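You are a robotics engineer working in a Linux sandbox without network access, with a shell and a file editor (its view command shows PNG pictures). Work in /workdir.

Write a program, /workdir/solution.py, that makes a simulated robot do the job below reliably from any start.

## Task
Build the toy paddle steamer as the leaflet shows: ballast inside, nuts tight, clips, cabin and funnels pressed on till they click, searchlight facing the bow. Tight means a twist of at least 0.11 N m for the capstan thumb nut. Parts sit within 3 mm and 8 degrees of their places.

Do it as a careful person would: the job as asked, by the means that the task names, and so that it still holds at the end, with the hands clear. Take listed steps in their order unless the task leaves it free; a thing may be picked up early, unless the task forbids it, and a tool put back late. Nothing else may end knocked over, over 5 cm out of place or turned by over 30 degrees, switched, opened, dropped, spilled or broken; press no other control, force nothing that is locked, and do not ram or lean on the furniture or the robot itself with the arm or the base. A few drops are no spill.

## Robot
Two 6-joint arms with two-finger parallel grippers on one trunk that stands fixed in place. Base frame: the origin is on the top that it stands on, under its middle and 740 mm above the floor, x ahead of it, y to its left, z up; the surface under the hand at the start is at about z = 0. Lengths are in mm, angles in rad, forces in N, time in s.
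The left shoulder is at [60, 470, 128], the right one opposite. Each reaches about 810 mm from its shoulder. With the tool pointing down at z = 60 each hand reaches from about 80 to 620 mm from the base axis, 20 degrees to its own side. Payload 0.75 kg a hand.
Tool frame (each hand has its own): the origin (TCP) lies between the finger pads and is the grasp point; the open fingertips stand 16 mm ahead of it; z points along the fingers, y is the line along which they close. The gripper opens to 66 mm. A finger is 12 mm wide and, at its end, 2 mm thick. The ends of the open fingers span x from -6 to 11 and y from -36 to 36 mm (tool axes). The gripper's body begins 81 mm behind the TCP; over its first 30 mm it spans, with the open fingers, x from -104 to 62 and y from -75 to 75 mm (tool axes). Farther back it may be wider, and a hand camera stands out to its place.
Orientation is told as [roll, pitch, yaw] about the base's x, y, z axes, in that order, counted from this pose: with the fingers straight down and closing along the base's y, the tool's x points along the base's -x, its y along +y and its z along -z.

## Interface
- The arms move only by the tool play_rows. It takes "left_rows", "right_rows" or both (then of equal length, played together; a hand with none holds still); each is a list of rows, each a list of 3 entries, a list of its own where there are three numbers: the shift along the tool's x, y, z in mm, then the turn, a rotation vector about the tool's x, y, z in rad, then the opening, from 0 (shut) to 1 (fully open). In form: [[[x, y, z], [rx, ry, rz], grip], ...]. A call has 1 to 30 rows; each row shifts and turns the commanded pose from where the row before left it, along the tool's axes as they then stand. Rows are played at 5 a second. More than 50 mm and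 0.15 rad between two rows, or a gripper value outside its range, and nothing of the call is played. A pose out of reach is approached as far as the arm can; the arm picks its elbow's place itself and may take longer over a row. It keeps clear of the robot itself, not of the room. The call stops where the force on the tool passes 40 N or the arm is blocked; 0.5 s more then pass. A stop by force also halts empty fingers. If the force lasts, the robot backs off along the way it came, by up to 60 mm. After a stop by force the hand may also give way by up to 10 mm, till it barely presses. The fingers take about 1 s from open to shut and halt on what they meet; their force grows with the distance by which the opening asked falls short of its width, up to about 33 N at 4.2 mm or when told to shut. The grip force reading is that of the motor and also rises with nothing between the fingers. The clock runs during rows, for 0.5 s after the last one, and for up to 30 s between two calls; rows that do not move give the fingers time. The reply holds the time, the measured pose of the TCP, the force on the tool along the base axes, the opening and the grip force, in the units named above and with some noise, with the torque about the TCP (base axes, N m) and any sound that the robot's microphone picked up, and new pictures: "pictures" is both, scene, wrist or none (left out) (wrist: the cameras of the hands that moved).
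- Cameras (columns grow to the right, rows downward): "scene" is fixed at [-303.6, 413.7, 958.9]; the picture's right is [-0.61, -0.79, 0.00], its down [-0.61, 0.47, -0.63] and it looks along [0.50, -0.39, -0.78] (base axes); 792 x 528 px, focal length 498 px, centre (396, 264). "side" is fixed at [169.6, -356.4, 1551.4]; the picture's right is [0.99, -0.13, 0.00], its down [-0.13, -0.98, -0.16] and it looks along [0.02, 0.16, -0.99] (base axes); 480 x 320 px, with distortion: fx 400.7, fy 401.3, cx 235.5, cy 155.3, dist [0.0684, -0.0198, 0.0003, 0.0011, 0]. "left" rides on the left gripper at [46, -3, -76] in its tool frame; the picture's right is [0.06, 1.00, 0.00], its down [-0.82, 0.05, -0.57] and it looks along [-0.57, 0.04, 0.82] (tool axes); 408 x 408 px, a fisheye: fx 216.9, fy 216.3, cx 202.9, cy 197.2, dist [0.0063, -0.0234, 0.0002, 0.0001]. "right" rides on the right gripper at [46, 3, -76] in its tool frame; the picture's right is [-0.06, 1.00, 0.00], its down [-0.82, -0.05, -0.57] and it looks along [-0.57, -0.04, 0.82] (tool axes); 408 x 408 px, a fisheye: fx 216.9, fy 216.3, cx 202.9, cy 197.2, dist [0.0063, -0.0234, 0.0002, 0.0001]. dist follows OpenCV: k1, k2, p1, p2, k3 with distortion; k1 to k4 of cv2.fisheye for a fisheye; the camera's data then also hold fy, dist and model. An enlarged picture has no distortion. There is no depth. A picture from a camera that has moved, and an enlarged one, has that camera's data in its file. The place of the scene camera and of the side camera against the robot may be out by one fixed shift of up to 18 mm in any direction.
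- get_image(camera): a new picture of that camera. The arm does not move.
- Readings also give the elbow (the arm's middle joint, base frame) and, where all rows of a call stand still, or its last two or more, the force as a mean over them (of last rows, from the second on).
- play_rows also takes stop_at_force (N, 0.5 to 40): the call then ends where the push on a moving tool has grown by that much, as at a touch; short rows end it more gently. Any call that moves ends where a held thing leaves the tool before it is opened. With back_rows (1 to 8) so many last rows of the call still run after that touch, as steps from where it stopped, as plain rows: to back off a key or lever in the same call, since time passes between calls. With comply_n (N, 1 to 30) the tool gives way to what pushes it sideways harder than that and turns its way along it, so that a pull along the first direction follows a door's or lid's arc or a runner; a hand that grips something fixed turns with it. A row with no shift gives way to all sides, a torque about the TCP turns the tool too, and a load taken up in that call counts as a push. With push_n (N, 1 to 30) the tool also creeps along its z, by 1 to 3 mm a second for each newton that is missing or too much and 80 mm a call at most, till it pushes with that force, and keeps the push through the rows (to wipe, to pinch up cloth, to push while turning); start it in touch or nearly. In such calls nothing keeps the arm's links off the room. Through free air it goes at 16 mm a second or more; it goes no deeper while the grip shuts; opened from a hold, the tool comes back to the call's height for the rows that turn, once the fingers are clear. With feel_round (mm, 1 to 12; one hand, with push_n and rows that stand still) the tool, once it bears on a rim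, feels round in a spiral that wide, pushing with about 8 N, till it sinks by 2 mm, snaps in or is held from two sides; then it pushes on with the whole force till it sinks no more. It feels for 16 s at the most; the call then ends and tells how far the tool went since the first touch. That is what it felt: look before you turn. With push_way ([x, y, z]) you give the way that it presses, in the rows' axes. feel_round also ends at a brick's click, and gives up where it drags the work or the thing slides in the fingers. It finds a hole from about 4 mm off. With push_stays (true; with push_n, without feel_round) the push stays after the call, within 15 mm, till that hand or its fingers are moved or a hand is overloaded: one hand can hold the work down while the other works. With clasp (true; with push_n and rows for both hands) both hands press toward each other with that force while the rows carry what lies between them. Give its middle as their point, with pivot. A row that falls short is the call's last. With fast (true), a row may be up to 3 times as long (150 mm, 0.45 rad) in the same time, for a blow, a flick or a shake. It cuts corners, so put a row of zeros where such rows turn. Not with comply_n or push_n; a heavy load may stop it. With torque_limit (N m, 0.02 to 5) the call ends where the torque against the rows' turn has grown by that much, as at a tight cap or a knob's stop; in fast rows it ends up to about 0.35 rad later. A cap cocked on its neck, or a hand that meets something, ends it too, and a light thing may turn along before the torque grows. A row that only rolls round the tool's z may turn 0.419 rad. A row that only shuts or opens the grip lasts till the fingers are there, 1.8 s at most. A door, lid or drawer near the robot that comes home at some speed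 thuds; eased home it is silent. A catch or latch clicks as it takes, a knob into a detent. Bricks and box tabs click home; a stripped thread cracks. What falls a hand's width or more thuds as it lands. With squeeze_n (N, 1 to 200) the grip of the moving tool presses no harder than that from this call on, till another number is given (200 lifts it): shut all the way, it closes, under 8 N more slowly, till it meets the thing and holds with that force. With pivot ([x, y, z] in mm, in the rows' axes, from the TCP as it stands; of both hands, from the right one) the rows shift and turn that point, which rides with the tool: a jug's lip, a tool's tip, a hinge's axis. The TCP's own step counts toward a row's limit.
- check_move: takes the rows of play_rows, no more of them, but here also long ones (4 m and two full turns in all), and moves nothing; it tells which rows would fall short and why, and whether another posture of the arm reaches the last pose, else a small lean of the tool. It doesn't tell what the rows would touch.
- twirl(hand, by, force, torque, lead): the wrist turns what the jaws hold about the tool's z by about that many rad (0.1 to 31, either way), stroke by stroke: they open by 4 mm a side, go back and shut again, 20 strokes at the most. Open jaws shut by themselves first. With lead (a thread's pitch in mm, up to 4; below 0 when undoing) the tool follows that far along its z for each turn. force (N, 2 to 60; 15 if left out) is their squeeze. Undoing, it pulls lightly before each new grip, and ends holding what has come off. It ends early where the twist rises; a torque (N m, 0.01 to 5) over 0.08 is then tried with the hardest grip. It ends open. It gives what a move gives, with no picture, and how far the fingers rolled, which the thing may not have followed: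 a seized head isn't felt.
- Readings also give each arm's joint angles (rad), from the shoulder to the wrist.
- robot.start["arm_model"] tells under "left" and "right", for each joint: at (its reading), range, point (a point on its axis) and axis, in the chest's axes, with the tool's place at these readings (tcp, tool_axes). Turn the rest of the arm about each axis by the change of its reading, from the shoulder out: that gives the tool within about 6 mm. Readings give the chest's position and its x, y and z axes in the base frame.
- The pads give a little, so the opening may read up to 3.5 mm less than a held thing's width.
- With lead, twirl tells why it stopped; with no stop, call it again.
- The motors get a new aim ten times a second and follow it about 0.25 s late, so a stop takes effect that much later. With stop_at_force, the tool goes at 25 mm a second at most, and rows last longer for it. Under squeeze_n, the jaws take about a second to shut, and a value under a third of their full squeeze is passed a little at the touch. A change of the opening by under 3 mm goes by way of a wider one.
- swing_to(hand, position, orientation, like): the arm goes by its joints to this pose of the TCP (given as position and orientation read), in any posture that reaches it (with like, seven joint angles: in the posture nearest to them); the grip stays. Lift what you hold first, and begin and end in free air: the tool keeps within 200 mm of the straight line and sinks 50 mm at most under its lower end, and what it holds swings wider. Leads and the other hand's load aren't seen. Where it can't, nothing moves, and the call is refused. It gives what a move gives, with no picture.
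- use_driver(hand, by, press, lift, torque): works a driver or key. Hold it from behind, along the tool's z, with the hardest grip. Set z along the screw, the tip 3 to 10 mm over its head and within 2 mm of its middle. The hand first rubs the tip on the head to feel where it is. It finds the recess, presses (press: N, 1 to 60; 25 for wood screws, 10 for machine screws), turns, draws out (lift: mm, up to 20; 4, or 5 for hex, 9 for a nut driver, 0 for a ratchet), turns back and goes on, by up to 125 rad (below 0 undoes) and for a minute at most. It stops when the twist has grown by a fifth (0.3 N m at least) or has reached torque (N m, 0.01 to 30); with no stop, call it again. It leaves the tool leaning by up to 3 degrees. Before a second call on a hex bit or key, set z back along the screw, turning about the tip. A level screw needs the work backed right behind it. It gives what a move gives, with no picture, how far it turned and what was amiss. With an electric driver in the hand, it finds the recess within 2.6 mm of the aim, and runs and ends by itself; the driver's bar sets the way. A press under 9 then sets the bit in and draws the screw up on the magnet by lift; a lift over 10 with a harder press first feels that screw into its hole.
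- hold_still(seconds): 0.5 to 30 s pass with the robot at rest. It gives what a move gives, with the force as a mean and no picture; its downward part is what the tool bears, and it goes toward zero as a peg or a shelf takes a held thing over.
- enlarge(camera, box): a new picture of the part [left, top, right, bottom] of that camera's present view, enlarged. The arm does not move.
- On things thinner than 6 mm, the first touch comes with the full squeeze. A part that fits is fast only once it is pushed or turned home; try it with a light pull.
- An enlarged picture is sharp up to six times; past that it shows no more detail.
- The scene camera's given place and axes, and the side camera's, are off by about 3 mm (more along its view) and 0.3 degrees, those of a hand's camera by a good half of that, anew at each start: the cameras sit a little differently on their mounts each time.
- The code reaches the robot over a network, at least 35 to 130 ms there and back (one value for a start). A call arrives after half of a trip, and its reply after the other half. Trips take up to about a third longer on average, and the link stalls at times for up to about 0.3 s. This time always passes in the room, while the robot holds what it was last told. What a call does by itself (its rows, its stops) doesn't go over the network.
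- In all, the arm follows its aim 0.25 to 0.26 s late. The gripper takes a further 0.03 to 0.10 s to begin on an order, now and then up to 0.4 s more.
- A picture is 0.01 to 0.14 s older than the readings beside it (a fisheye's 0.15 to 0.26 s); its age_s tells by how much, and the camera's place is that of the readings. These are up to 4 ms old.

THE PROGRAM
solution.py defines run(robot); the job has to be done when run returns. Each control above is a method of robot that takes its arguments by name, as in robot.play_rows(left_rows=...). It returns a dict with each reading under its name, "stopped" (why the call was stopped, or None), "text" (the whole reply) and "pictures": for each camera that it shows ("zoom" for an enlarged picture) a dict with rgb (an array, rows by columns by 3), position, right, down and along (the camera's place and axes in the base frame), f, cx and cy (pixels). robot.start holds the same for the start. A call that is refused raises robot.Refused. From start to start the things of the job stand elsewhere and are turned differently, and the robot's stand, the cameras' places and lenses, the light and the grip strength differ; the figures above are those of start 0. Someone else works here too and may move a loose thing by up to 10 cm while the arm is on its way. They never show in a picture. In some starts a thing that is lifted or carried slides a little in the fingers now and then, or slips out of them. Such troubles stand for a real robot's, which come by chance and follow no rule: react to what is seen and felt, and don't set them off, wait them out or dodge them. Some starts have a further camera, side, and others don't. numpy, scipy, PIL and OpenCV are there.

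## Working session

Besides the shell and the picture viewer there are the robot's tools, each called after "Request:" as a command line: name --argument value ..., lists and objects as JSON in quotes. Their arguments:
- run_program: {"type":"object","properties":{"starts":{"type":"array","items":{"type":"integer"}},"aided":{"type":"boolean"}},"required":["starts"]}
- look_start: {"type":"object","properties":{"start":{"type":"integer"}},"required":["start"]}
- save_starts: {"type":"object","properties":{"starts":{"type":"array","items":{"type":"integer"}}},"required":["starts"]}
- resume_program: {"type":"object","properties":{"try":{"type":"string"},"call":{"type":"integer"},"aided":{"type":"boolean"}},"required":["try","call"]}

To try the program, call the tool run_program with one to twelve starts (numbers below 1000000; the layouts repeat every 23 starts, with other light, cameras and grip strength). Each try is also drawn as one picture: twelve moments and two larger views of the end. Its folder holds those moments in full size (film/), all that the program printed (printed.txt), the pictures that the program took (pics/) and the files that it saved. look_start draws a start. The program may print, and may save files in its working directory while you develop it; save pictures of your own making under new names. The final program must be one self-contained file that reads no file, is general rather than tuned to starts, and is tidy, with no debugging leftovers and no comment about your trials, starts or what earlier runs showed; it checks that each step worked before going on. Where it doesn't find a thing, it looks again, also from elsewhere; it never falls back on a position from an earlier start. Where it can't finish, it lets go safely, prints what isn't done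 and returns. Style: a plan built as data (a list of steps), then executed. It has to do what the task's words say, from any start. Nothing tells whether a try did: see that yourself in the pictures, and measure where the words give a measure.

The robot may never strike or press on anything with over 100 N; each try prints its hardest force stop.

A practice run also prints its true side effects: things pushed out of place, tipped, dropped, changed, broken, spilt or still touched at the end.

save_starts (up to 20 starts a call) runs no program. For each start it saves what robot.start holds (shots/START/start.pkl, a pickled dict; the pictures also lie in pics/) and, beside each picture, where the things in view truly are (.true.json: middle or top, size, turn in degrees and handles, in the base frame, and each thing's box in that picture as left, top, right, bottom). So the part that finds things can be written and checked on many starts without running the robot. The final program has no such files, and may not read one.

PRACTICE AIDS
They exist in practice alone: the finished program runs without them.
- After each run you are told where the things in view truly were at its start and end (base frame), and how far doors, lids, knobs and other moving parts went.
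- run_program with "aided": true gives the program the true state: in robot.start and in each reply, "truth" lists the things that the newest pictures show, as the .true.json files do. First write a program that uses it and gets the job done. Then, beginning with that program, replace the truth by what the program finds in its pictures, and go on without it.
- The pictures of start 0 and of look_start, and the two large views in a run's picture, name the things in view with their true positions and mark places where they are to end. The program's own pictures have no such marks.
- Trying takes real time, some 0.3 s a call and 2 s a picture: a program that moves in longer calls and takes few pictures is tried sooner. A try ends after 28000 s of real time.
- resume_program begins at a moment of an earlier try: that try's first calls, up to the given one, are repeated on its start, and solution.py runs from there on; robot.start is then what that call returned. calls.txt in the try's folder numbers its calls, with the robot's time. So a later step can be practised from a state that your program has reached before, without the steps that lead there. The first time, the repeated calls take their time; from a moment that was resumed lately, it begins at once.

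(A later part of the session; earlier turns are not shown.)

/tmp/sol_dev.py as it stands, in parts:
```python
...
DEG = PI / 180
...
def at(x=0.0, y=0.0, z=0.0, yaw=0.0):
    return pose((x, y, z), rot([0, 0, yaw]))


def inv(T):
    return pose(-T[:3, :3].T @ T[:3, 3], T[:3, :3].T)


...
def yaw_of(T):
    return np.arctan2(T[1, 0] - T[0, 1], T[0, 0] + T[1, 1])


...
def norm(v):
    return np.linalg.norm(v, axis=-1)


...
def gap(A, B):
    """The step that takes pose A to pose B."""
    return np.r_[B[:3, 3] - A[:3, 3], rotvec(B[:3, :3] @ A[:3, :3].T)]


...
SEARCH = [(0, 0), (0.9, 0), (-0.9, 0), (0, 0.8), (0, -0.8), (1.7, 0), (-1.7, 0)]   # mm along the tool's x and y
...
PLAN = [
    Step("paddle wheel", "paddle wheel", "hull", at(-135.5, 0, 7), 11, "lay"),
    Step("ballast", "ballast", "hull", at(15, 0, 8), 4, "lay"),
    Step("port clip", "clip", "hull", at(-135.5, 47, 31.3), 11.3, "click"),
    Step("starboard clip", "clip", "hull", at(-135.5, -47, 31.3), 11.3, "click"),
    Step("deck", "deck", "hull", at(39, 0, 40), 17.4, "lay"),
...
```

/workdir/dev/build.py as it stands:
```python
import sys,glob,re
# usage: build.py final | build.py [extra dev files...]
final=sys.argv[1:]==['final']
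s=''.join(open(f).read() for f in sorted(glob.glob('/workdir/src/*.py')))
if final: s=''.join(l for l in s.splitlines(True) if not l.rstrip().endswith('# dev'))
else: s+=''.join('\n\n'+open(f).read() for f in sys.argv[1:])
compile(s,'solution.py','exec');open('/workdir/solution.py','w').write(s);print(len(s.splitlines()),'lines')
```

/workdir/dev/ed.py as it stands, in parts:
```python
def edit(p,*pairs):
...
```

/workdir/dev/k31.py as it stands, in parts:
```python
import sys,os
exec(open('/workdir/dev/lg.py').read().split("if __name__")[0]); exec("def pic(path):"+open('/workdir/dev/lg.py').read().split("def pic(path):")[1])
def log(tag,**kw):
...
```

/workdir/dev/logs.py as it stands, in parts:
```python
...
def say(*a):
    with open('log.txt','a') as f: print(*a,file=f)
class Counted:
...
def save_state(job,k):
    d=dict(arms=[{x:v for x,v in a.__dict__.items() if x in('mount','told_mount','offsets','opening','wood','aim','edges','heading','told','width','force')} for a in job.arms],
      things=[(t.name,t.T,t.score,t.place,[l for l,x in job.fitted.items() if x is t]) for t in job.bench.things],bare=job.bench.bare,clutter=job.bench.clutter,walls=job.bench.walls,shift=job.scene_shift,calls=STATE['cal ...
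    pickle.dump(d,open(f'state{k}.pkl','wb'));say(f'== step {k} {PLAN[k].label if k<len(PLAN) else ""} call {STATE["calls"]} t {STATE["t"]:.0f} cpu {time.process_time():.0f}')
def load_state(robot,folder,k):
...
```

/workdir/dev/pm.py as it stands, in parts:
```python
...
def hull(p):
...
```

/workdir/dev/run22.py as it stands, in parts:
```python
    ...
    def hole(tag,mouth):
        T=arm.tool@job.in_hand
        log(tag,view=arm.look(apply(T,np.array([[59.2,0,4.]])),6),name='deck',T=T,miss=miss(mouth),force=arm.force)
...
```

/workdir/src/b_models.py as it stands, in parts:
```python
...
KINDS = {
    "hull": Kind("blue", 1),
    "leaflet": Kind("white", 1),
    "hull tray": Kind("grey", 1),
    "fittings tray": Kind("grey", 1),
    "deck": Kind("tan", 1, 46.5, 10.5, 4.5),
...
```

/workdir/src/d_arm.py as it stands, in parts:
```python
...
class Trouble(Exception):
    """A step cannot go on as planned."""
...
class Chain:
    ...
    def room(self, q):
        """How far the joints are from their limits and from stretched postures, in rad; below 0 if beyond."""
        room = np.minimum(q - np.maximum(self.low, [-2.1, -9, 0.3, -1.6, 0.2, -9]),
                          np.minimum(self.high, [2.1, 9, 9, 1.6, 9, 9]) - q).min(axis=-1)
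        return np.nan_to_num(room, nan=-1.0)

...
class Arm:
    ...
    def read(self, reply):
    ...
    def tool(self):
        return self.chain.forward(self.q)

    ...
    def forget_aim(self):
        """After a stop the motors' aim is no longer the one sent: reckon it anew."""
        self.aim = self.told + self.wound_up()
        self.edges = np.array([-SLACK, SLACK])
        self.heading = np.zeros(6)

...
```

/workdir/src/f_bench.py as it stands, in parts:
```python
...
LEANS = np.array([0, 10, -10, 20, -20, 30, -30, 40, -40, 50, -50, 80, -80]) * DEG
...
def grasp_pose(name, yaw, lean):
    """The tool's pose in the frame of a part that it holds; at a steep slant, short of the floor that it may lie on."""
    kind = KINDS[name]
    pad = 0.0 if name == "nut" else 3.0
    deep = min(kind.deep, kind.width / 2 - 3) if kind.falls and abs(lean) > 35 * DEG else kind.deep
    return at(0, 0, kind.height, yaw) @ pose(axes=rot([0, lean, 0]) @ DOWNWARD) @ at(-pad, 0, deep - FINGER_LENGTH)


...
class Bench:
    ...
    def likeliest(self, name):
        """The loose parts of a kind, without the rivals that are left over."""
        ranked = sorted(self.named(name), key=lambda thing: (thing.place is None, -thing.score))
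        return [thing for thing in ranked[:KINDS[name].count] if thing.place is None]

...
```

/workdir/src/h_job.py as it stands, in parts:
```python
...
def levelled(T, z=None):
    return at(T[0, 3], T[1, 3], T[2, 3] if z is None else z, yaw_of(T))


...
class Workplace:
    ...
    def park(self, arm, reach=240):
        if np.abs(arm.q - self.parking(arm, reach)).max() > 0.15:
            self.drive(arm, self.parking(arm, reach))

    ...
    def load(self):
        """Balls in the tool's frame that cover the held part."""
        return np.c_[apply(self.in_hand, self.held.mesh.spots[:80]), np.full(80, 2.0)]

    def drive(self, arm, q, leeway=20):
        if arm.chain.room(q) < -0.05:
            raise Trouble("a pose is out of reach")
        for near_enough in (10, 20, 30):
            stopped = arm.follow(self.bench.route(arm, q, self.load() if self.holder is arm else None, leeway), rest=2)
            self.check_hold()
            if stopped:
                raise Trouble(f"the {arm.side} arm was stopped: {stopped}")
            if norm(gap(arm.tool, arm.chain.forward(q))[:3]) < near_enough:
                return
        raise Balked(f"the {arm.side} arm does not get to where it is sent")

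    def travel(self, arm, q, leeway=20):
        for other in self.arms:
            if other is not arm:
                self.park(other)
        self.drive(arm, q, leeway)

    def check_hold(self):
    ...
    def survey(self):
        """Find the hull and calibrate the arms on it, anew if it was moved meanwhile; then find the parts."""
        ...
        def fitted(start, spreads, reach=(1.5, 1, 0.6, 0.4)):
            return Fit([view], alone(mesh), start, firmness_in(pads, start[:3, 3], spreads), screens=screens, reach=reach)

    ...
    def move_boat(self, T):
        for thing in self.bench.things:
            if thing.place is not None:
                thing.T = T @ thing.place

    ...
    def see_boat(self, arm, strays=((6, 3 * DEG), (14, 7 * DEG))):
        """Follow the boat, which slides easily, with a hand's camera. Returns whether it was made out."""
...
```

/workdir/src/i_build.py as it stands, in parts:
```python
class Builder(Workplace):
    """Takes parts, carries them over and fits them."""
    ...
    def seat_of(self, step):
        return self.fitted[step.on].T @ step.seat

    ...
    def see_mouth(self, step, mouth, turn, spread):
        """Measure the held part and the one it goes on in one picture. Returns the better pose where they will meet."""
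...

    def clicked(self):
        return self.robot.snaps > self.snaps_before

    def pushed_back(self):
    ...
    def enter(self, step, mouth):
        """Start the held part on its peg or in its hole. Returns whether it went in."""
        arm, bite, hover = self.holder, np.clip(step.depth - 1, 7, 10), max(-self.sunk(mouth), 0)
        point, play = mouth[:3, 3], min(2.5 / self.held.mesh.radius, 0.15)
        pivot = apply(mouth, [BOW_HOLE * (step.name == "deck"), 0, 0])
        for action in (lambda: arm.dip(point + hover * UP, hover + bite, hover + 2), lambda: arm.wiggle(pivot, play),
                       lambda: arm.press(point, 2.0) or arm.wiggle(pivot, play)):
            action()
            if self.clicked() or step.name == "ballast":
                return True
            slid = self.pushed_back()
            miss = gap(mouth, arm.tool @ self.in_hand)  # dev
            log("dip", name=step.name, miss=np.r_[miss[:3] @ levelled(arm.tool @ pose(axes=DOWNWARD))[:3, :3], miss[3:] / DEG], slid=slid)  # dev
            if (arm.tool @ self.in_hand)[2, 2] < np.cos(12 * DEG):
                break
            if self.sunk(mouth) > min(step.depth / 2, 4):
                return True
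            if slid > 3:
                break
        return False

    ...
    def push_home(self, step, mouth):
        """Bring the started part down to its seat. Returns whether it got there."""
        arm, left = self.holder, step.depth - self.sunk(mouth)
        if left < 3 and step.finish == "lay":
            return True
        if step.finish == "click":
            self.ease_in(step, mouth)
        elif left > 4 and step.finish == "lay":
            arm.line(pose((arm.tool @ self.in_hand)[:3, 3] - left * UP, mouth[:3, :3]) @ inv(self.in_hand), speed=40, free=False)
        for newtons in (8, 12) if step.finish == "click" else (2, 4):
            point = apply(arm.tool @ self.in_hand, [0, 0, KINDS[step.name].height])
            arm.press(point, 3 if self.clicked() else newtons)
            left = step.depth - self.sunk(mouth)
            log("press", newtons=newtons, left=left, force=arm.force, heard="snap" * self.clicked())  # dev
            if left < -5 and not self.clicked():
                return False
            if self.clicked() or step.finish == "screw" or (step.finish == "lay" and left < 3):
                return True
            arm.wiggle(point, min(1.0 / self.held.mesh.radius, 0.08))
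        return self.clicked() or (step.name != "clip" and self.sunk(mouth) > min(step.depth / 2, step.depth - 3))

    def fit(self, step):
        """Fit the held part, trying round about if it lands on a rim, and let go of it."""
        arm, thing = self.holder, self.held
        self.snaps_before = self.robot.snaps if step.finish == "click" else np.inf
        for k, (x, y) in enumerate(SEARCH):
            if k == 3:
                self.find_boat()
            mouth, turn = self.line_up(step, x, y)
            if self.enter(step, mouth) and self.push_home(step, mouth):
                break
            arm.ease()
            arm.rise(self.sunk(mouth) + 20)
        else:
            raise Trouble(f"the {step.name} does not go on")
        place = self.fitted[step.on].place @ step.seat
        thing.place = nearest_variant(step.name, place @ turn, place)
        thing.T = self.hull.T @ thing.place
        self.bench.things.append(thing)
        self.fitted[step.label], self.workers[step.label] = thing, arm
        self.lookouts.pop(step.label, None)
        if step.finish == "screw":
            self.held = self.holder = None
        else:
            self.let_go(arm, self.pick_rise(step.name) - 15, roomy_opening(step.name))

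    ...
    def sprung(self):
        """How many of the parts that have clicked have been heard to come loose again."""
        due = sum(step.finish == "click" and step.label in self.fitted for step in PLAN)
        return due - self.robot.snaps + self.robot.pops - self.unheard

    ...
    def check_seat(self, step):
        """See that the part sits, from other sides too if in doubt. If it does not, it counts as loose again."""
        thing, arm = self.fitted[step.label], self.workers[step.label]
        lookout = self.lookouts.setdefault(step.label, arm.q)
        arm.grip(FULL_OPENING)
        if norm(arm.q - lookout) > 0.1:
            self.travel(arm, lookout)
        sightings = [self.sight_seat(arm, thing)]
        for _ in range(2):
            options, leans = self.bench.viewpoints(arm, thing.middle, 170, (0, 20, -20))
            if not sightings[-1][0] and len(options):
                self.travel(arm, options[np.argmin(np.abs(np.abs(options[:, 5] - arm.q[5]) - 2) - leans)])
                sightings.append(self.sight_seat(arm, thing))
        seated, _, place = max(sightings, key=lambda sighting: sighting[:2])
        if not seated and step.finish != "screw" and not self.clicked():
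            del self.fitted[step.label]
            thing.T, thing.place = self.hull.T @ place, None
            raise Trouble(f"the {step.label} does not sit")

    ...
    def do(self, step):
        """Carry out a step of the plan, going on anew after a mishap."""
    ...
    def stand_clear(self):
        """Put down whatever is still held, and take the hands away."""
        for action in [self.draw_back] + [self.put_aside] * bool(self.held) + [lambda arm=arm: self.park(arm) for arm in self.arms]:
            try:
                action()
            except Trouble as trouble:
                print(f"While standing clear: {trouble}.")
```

```bash
cd /workdir; sed -n '868,940p' runs/049_start114/calls.txt | awk '{printf "%s:%s:%s ",$1,$2,substr($4,1,4)}'; echo; python3 - <<'E'
import sys
sys.path.insert(0,'/workdir/dev'); from ed import edit
edit('src/i_build.py',
("""    def clicked(self):
        return self.robot.snaps > self.snaps_before
""","""    def listen(self, for_click):
        \"\"\"Count clicks from now on; one more than was due so far is that of a fitted part gone home late.\"\"\"
        self.snaps_before = self.robot.snaps if for_click else np.inf
        self.unheard += min(self.sprung(), 0)

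    def clicked(self):
        return self.robot.snaps > self.snaps_before
"""),
("""        \"\"\"Start the held part on its peg or in its hole. Returns whether it went in.\"\"\"
""","""        \"\"\"Start the held part on its peg or in its hole. Returns whether it went in; a funnel's click alone may be the cabin's.\"\"\"
"""),
("""            action()
            if self.clicked() or step.name == "ballast":
""","""            self.listen(step.finish == "click")
            action()
            if (self.clicked() and step.on != "cabin") or step.name == "ballast":
"""),
("""        self.snaps_before = self.robot.snaps if step.finish == "click" else np.inf
        for k, (x, y) in enumerate(SEARCH):
""","""        for k, (x, y) in enumerate(SEARCH):
"""),
("""        if norm(arm.q - lookout) > 0.1:
            self.travel(arm, lookout)
""","""        if norm(arm.q - lookout) > 0.1:
            self.make_room(arm)
            self.drive(arm, lookout)
"""),
("""        seated, _, place = max(sightings, key=lambda sighting: sighting[:2])
        if not seated and step.finish != "screw" and not self.clicked():
""","""        seated, showing, place = max(sightings, key=lambda sighting: sighting[:2])
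        if not seated and step.finish != "screw" and not (self.clicked() and showing > 0.3):
"""),
)
edit('src/h_job.py',
("""        if arm.chain.room(q) < -0.05:
            raise Trouble("a pose is out of reach")
        for near_enough""","""        for near_enough"""),
("""    def travel(self, arm, q, leeway=20):
        for other in self.arms:
            if other is not arm:
                self.park(other)
        self.drive(arm, q, leeway)
""","""    def make_room(self, arm):
        for other in self.arms:
            if other is not arm:
                self.park(other)

    def travel(self, arm, q, leeway=20):
        if arm.chain.room(q) < -0.05:
            raise Trouble("a pose is out of reach")
        self.make_room(arm)
        self.drive(arm, q, leeway)
"""))
E
grep -n "\.drive(\|snaps_before" src/*.py | cut -c1-150; cat > dev/run12.py <<'E'
class Again(Counted):
    def __init__(s,robot,start): s._r=robot;s.start=start
@guarded
def run(robot):
    start=pickle.load(open('/workdir/shots/114/start.pkl','rb'));pickle.dump(start,open('start.pkl','wb'))
    job=Builder(Again(robot,start))
    for a in job.arms: a.read(robot.start);a.forget_aim();a.opening=1.0
    job.survey();save_state(job,0);job.stand_clear()
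E
python3 dev/build.py dev/logs.py dev/run12.py
```

```text
868:1417.2:play 869:1418.2:play 870:1418.4:get_ 871:1420.3:play 872:1421.9:play 873:1423.6:play 874:1425.2:play 875:1427.1:play 876:1428.7:play 877:1430.6:play 878:1432.3:play 879:1433.9:play 880:1435.8:play 881:1437.8:play 882:1439.9:play 883:1441.2:play 884:1443.0:play 885:1444.9:play 886:1448.8:play 887:1448.9:enla 888:1451.1:play 889:1452.6:play 890:1454.6:play 891:1454.8:enla 892:1457.0:play 893:1458.2:play 894:1460.1:play 895:1463.8:play 896:1463.9:get_ 897:1465.3:enla 898:1467.5:play 899:1469.3:play 900:1471.0:play 901:1471.2:enla 902:1473.4:play 903:1474.6:play 904:1476.3:play 905:1477.7:play 906:1479.2:play 907:1480.8:play 908:1482.5:play 909:1484.2:play 910:1485.8:play 911:1487.2:play 912:1489.9:play 913:1491.9:play 914:1493.2:play 915:1494.4:play 916:1496.5:play 917:1498.0:play 918:1498.1:get_ 919:1498.3:enla 920:1502.8:play 921:1503.0:get_ 922:1504.5:enla 923:1509.3:play 924:1509.4:get_ 925:1511.0:enla 926:1515.4:play 927:1515.5:enla 928:1517.6:play 929:1519.9:play 930:1520.0:enla 931:1521.9:play 932:1523.5:play 933:1525.2:play 934:1526.9:play 935:1528.5:play 936:1529.8:play 937:1531.4:play 938:1535.7:play 939:1535.9:get_ 940:1536.1:enla 
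src/h_job.py:45:            self.drive(arm, self.parking(arm, reach))
src/h_job.py:77:        self.drive(arm, q, leeway)
src/i_build.py:10:        self.aimed_at, self.snaps_before, self.unheard = None, 0, 0
src/i_build.py:261:        self.snaps_before = self.robot.snaps if for_click else np.inf
src/i_build.py:265:        return self.robot.snaps > self.snaps_before
src/i_build.py:389:        point, self.snaps_before = (thing.T @ spot)[:3, 3], self.robot.snaps
src/i_build.py:511:            self.drive(arm, lookout)
2671 lines
```

Request:
resume_program --try "049_start114" --call 1

```text
start 114: the program ran to its end; ended at 190 s after 91 calls; force stops 0; side effects: none; picture: runs/051_start114/film.png
truly, at the start (base frame, mm): toy boat hull middle [326.0, -38.0, 29.0], turned -90.0 degrees; ballast weight middle [310.0, 317.0, 12.0], turned -2.0 degrees; paddle wheel middle [167.0, 299.0, 29.0], turned -117.0 degrees; boat deck middle [440.0, 313.0, 15.0], turned -90.0 degrees; life ring middle [250.0, -267.0, 15.0], turned -90.0 degrees; life ring middle [250.0, -331.0, 15.0], turned -90.0 degrees; wheelhouse middle [521.0, -586.0, 14.0], turned 131.0 degrees; wheelhouse roof middle [314.0, -564.0, 11.0], turned 133.0 degrees; searchlight middle [92.0, -345.0, 16.0], turned -105.0 degrees; funnel crown middle [156.0, -12.0, 7.0], turned 148.0 degrees; funnel crown middle [216.0, 12.0, 7.0], turned 97.0 degrees; mast middle [390.0, -459.0, 56.0], turned -90.0 degrees; lookout basket middle [452.0, -550.0, 7.0], turned 166.0 degrees; pennant middle [566.0, -416.0, 9.0], turned -124.0 degrees; bearing clip middle [219.0, 136.0, 8.0], turned 81.0 degrees; bearing clip middle [196.0, -125.0, 8.0], turned -163.0 degrees
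truly, at the end (base frame, mm): toy boat hull middle [326.0, -38.0, 29.0], turned -90.0 degrees; ballast weight middle [310.0, 317.0, 12.0], turned -2.0 degrees; paddle wheel middle [167.0, 299.0, 29.0], turned -117.0 degrees; boat deck middle [440.0, 313.0, 15.0], turned -90.0 degrees; life ring middle [250.0, -267.0, 15.0], turned -90.0 degrees; life ring middle [250.0, -331.0, 15.0], turned -90.0 degrees; wheelhouse middle [521.0, -586.0, 14.0], turned 131.0 degrees; wheelhouse roof middle [314.0, -564.0, 11.0], turned 133.0 degrees; searchlight middle [92.0, -345.0, 16.0], turned -105.0 degrees; funnel crown middle [156.0, -12.0, 7.0], turned 148.0 degrees; funnel crown middle [216.0, 12.0, 7.0], turned 97.0 degrees; mast middle [390.0, -459.0, 56.0], turned -90.0 degrees; lookout basket middle [452.0, -550.0, 7.0], turned 166.0 degrees; pennant middle [566.0, -416.0, 9.0], turned -124.0 degrees; bearing clip middle [219.0, 136.0, 8.0], turned 81.0 degrees; bearing clip middle [196.0, -125.0, 8.0], turned -163.0 degrees
cpu 29 mem 242
```

```bash
cd /workdir; cat > dev/run12.py <<'E'
def rebuilt(robot,upto,hull):
    job=load_state(Counted(robot),'/workdir/runs/051_start114',0)
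    for a in job.arms: a.read(robot.start);a.forget_aim();a.opening=1.0
    job.hull.T=at(*hull)@inv(at(326,-38,0,-90*DEG))@job.hull.T
    for step in PLAN[:upto]:
        t=job.bench.likeliest(step.name)[0];t.place=job.fitted[step.on].place@step.seat;t.score=1.0;t.tight=True;job.fitted[step.label]=t
    job.move_boat(job.hull.T);job.robot.snaps=2;job.robot.pops=0;job.unheard=1
    return job
@guarded
def run(robot):
    job=rebuilt(robot,10,(326,-29,0,-88*DEG));step=PLAN[10];arm=job.arms[1];arm.opening=0.0
    thing=min(job.bench.likeliest('funnel'),key=lambda t:t.T[1,3]);say([t.T[:3,3] for t in job.bench.likeliest('funnel')])
    job.bench.things.remove(thing)
    job.held,job.holder,job.held_width=thing,arm,KINDS['funnel'].width
    job.in_hand=max((inv(grasp_pose('funnel',0,l)) for l in LEANS),key=lambda H:(arm.tool@H)[2,2])
    job.see_boat(arm);seat=job.seat_of(step);turn=at(yaw=yaw_of(inv(seat)@arm.tool@job.in_hand))
    mouth=levelled(job.see_mouth(step,seat@turn@at(z=step.depth),turn,1.5));say('gap',gap(arm.tool@job.in_hand,mouth))
    first=[(mouth,turn)];usual=job.line_up
    job.line_up=lambda *a: first.pop() if first else usual(*a)
    save_state(job,10);job.fit(step);job.do(step);say('unheard',job.unheard)
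    save_state(job,11);job.do(PLAN[11])
    job.stand_clear();print('done; unheard',job.unheard,'snaps',job.robot.snaps,'pops',job.robot.pops)
E
python3 dev/build.py dev/logs.py dev/run12.py
```

```text
2685 lines
```

Request:
resume_program --try "049_start114" --call 911

```text
start 114: the program ran to its end; ended at 1613 s after 84 calls; force stops 0; side effects: none; picture: runs/052_start114/film.png
truly, at the start (base frame, mm): toy boat hull middle [326.0, -38.0, 29.0], turned -90.0 degrees; ballast weight middle [310.0, 317.0, 12.0], turned -2.0 degrees; paddle wheel middle [167.0, 299.0, 29.0], turned -117.0 degrees; boat deck middle [440.0, 313.0, 15.0], turned -90.0 degrees; life ring middle [250.0, -267.0, 15.0], turned -90.0 degrees; life ring middle [250.0, -331.0, 15.0], turned -90.0 degrees; wheelhouse middle [521.0, -586.0, 14.0], turned 131.0 degrees; wheelhouse roof middle [314.0, -564.0, 11.0], turned 133.0 degrees; searchlight middle [92.0, -345.0, 16.0], turned -105.0 degrees; funnel crown middle [156.0, -12.0, 7.0], turned 148.0 degrees; funnel crown middle [216.0, 12.0, 7.0], turned 97.0 degrees; mast middle [390.0, -459.0, 56.0], turned -90.0 degrees; lookout basket middle [452.0, -550.0, 7.0], turned 166.0 degrees; pennant middle [566.0, -416.0, 9.0], turned -124.0 degrees; bearing clip middle [219.0, 136.0, 8.0], turned 81.0 degrees; bearing clip middle [196.0, -125.0, 8.0], turned -163.0 degrees
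truly, at the end (base frame, mm): toy boat hull middle [328.0, -28.0, 29.0], turned -87.0 degrees; ballast weight middle [329.0, -43.0, 16.0], turned -87.0 degrees; paddle wheel middle [322.0, 107.0, 36.0], turned -87.0 degrees; boat deck middle [330.0, -67.0, 51.0], turned -87.0 degrees; life ring middle [359.0, 44.0, 48.0], turned 90.0 degrees; life ring middle [290.0, 39.0, 48.0], turned -178.0 degrees; wheelhouse middle [521.0, -586.0, 14.0], turned 131.0 degrees; wheelhouse roof middle [314.0, -564.0, 11.0], turned 133.0 degrees; searchlight middle [92.0, -345.0, 16.0], turned -105.0 degrees; funnel crown middle [156.0, -12.0, 7.0], turned 148.0 degrees; funnel crown middle [216.0, 12.0, 7.0], turned 97.0 degrees; mast middle [390.0, -459.0, 56.0], turned -90.0 degrees; lookout basket middle [452.0, -550.0, 7.0], turned 166.0 degrees; pennant middle [566.0, -416.0, 9.0], turned -124.0 degrees; bearing clip middle [368.0, 110.0, 40.0], turned 95.0 degrees; bearing clip middle [274.0, 105.0, 40.0], turned -88.0 degrees
done; unheard 0 snaps 6 pops 1
cpu 7 mem 141
```

```bash
cd /workdir; cut -c1-170 runs/052_start114/log.txt | head -70
```

```text
[array([ 386.27, -270.47,    1.88]), array([ 385.19, -334.03,    2.55])]
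#0 t0 c91 boat support=0.79 moved=[0.48,-2.19,1.11,0.01,0.0,0.0]
#1 t0 c92 held name=funnel support=[0.83,0.83] seen=246 moved=[-0.37,-0.8,-0.66,0.01,0.01,-0.01]
#2 t0 c92 mouth name=cabin support=0.85 seen=173 moved=[-0.24,0.2,-0.18,0.01,-0.01,0.01] hname=funnel
gap [ -0.96  -4.17 -10.06   0.     0.    -0.  ]
== step 10 port funnel call 92 t 0 cpu 2
   TEXT heard: snap play_rows 93
#3 t1491 c94 held name=funnel support=[0.84,0.84] seen=236 moved=[-0.11,-0.02,-0.23,-0.0,0.0,-0.0]
#4 t1491 c94 dip name=funnel miss=[6.16,-1.96,-0.83,-0.75,0.28,0.31] slid=0.25
#5 t1495 c96 held name=funnel support=[0.84,0.84] seen=235 moved=[0.8,0.14,0.01,-0.0,0.02,-0.01]
#6 t1495 c96 dip name=funnel miss=[6.84,-2.43,-0.87,-1.61,0.63,1.03] slid=0.81
#7 t1501 c99 held name=funnel support=[0.83,0.83] seen=237 moved=[-0.16,-0.14,0.07,-0.0,0.0,-0.01]
#8 t1501 c99 dip name=funnel miss=[8.01,-3.59,-0.78,-1.53,0.52,1.0] slid=0.22
#9 t1506 c103 boat support=0.79 moved=[0.06,-0.78,-1.31,-0.01,0.0,0.0]
#10 t1506 c104 held name=funnel support=[0.83,0.83] seen=248 moved=[0.55,0.09,-0.03,0.0,0.0,-0.02]
#11 t1506 c104 mouth name=cabin support=0.82 seen=141 moved=[-0.24,0.6,-0.58,0.0,-0.0,0.01] hname=funnel
#12 t1510 c107 held name=funnel support=[0.82,0.82] seen=231 moved=[0.02,0.36,-0.01,-0.0,0.0,-0.0]
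#13 t1510 c107 mouth name=cabin support=0.83 seen=127 moved=[-0.68,0.96,-0.65,0.0,-0.01,0.01] hname=funnel
#14 t1518 c112 trim tries=4 miss=[0.45,0.06,0.0,-0.19,0.32,-0.06] above=7.12
#15 t1520 c114 held name=funnel support=[0.82,0.82] seen=241 moved=[1.94,-0.4,0.02,-0.0,0.04,0.0]
#16 t1520 c114 dip name=funnel miss=[1.09,-0.61,-1.49,-2.56,0.63,-0.02] slid=1.98
   TEXT heard: snap play_rows 115
#17 t1524 c116 held name=funnel support=[0.82,0.82] seen=237 moved=[-1.26,0.07,0.02,0.0,-0.02,-0.01]
#18 t1524 c116 dip name=funnel miss=[0.97,-1.01,-10.6,-2.43,0.81,-0.28] slid=1.26
#19 t1524 c116 ease left=1.4 astray=1.07 force=[-1.3,-2.21,2.26]
#20 t1527 c117 press newtons=8 left=1.22 force=[-2.8,-4.29,-0.55] heard=snap
   TEXT heard: pop play_rows 119
#21 t1533 c122 boat support=0.79 moved=[1.87,2.57,1.06,0.0,-0.0,0.02]
#22 t1533 c123 seat name=funnel support=0.95 paint=0.85 across=0.27 along=-1.61 turn=[0.2,-0.49,1.22]
#23 t1537 c126 boat support=0.89 moved=[0.42,0.1,0.58,0.0,-0.0,0.0]
   TEXT heard: snap play_rows 134
#24 t1552 c135 again name=cabin newtons=9 cost=0.01 miss=[-1.69,0.57,0.91] force=[-4.17,-7.04,2.91] sprung=0
unheard 0
== step 11 starboard funnel call 138 t 1557 cpu 5
#25 t1557 c138 plan name=funnel cost=0.04 lean=0.0 yaw=0.0 side=right at=[386.27,-270.47,1.88] relay=None
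#26 t1562 c140 locate name=funnel score=0.19 moved=[-15.77,29.36,11.27,0.0,1.57,-0.02]
#27 t1562 c140 trouble what=Missing('the funnel is not where it was')
#28 t1564 c142 inspect side=right point=[385.89,-270.11,0.0]
#29 t1564 c142 plan name=funnel cost=0.02 lean=0.0 yaw=15.0 side=right at=[384.71,-333.86,3.97] relay=None
#30 t1567 c144 locate name=funnel score=0.91 moved=[0.39,-0.33,-1.58,0.0,-0.0,-0.0]
#31 t1574 c149 close name=funnel score=0.88 moved=[0.68,0.62,-0.6,-0.0,-0.0,0.03]
#32 t1579 c152 grip name=funnel width=16.6 miss=[-0.31,0.87,-0.91,0.0,0.0,0.0] shift=[-0.69,-0.43,0.1,-0.0,0.0,-0.0]
#33 t1585 c155 boat support=0.8 moved=[-1.3,-0.56,-0.45,0.0,-0.0,0.0]
#34 t1585 c156 held name=funnel support=[0.84,0.84] seen=241 moved=[0.07,-0.67,-0.06,0.01,0.0,-0.01]
#35 t1585 c156 mouth name=cabin support=0.91 seen=190 moved=[0.42,0.27,-0.93,0.0,-0.0,0.01] hname=funnel
#36 t1590 c159 held name=funnel support=[0.85,0.85] seen=246 moved=[0.1,-0.19,-0.24,0.0,0.0,-0.01]
#37 t1590 c159 mouth name=cabin support=0.91 seen=145 moved=[0.4,0.44,-0.58,-0.0,-0.0,0.0] hname=funnel
#38 t1593 c161 trim tries=1 miss=[0.01,0.4,0.0,0.14,-0.18,-0.06] above=3.44
#39 t1595 c163 held name=funnel support=[0.86,0.86] seen=243 moved=[0.21,0.37,0.09,-0.0,-0.0,-0.01]
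#40 t1595 c163 dip name=funnel miss=[0.22,0.15,-8.7,-0.96,0.56,0.69] slid=0.44
#41 t1595 c163 ease left=3.3 astray=-0.2 force=[0.71,0.71,2.65]
   TEXT heard: snap play_rows 164
#42 t1597 c164 ease left=0.23 astray=-0.06 force=[-4.84,-6.85,1.04]
#43 t1599 c165 press newtons=8 left=0.23 force=[-1.86,-2.64,4.24] heard=snap
#44 t1605 c170 boat support=0.81 moved=[-0.36,0.1,-0.18,-0.0,0.01,0.0]
#45 t1605 c171 seat name=funnel support=0.95 paint=0.75 across=0.21 along=-0.49 turn=[-0.18,-0.43,1.94]
```

```bash
cd /workdir; python3 - <<'E'
import sys
sys.path.insert(0,'/workdir/dev'); from ed import edit
edit('src/i_build.py',
("""            if left < -5 and not self.clicked():
                return False
""","""            if left > 3.5 and step.name == "funnel":
                self.listen(True)
            if left < -5 and not self.clicked():
                return False
"""),
("""            if (self.clicked() and step.on != "cabin") or step.name == "ballast":
""","""            if (self.clicked() and step.name != "funnel") or step.name == "ballast":
"""),
("""        if not seated and step.finish != "screw" and not (self.clicked() and showing > 0.3):
""","""        fast = step.finish == "screw" or (step.finish == "click" and self.clicked() and showing > 0.3)
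        if not seated and not fast:
"""))
E
python3 dev/build.py final; tar czf bak/src_053.tgz src dev; cp solution.py bak/solution_053.py; diff bak/solution_049.py solution.py; awk 'length($0)>140' solution.py | wc -l; python3 -c "import solution"
```

```text
2581 lines
1670,1671d1669
<         if arm.chain.room(q) < -0.05:
<             raise Trouble("a pose is out of reach")
1681c1679
<     def travel(self, arm, q, leeway=20):
---
>     def make_room(self, arm):
1684a1683,1687
> 
>     def travel(self, arm, q, leeway=20):
>         if arm.chain.room(q) < -0.05:
>             raise Trouble("a pose is out of reach")
>         self.make_room(arm)
2208a2212,2216
>     def listen(self, for_click):
>         """Count clicks from now on; one more than was due so far is that of a fitted part gone home late."""
>         self.snaps_before = self.robot.snaps if for_click else np.inf
>         self.unheard += min(self.sprung(), 0)
> 
2226c2234
<         """Start the held part on its peg or in its hole. Returns whether it went in."""
---
>         """Start the held part on its peg or in its hole. Returns whether it went in; a funnel's click alone may be the cabin's."""
2231a2240
>             self.listen(step.finish == "click")
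2233c2242
<             if self.clicked() or step.name == "ballast":
---
>             if (self.clicked() and step.name != "funnel") or step.name == "ballast":
2268a2278,2279
>             if left > 3.5 and step.name == "funnel":
>                 self.listen(True)
2279d2289
<         self.snaps_before = self.robot.snaps if step.finish == "click" else np.inf
2445c2455,2456
<             self.travel(arm, lookout)
---
>             self.make_room(arm)
>             self.drive(arm, lookout)
2452,2453c2463,2465
<         seated, _, place = max(sightings, key=lambda sighting: sighting[:2])
<         if not seated and step.finish != "screw" and not self.clicked():
---
>         seated, showing, place = max(sightings, key=lambda sighting: sighting[:2])
>         fast = step.finish == "screw" or (step.finish == "click" and self.clicked() and showing > 0.3)
>         if not seated and not fast:
0
```

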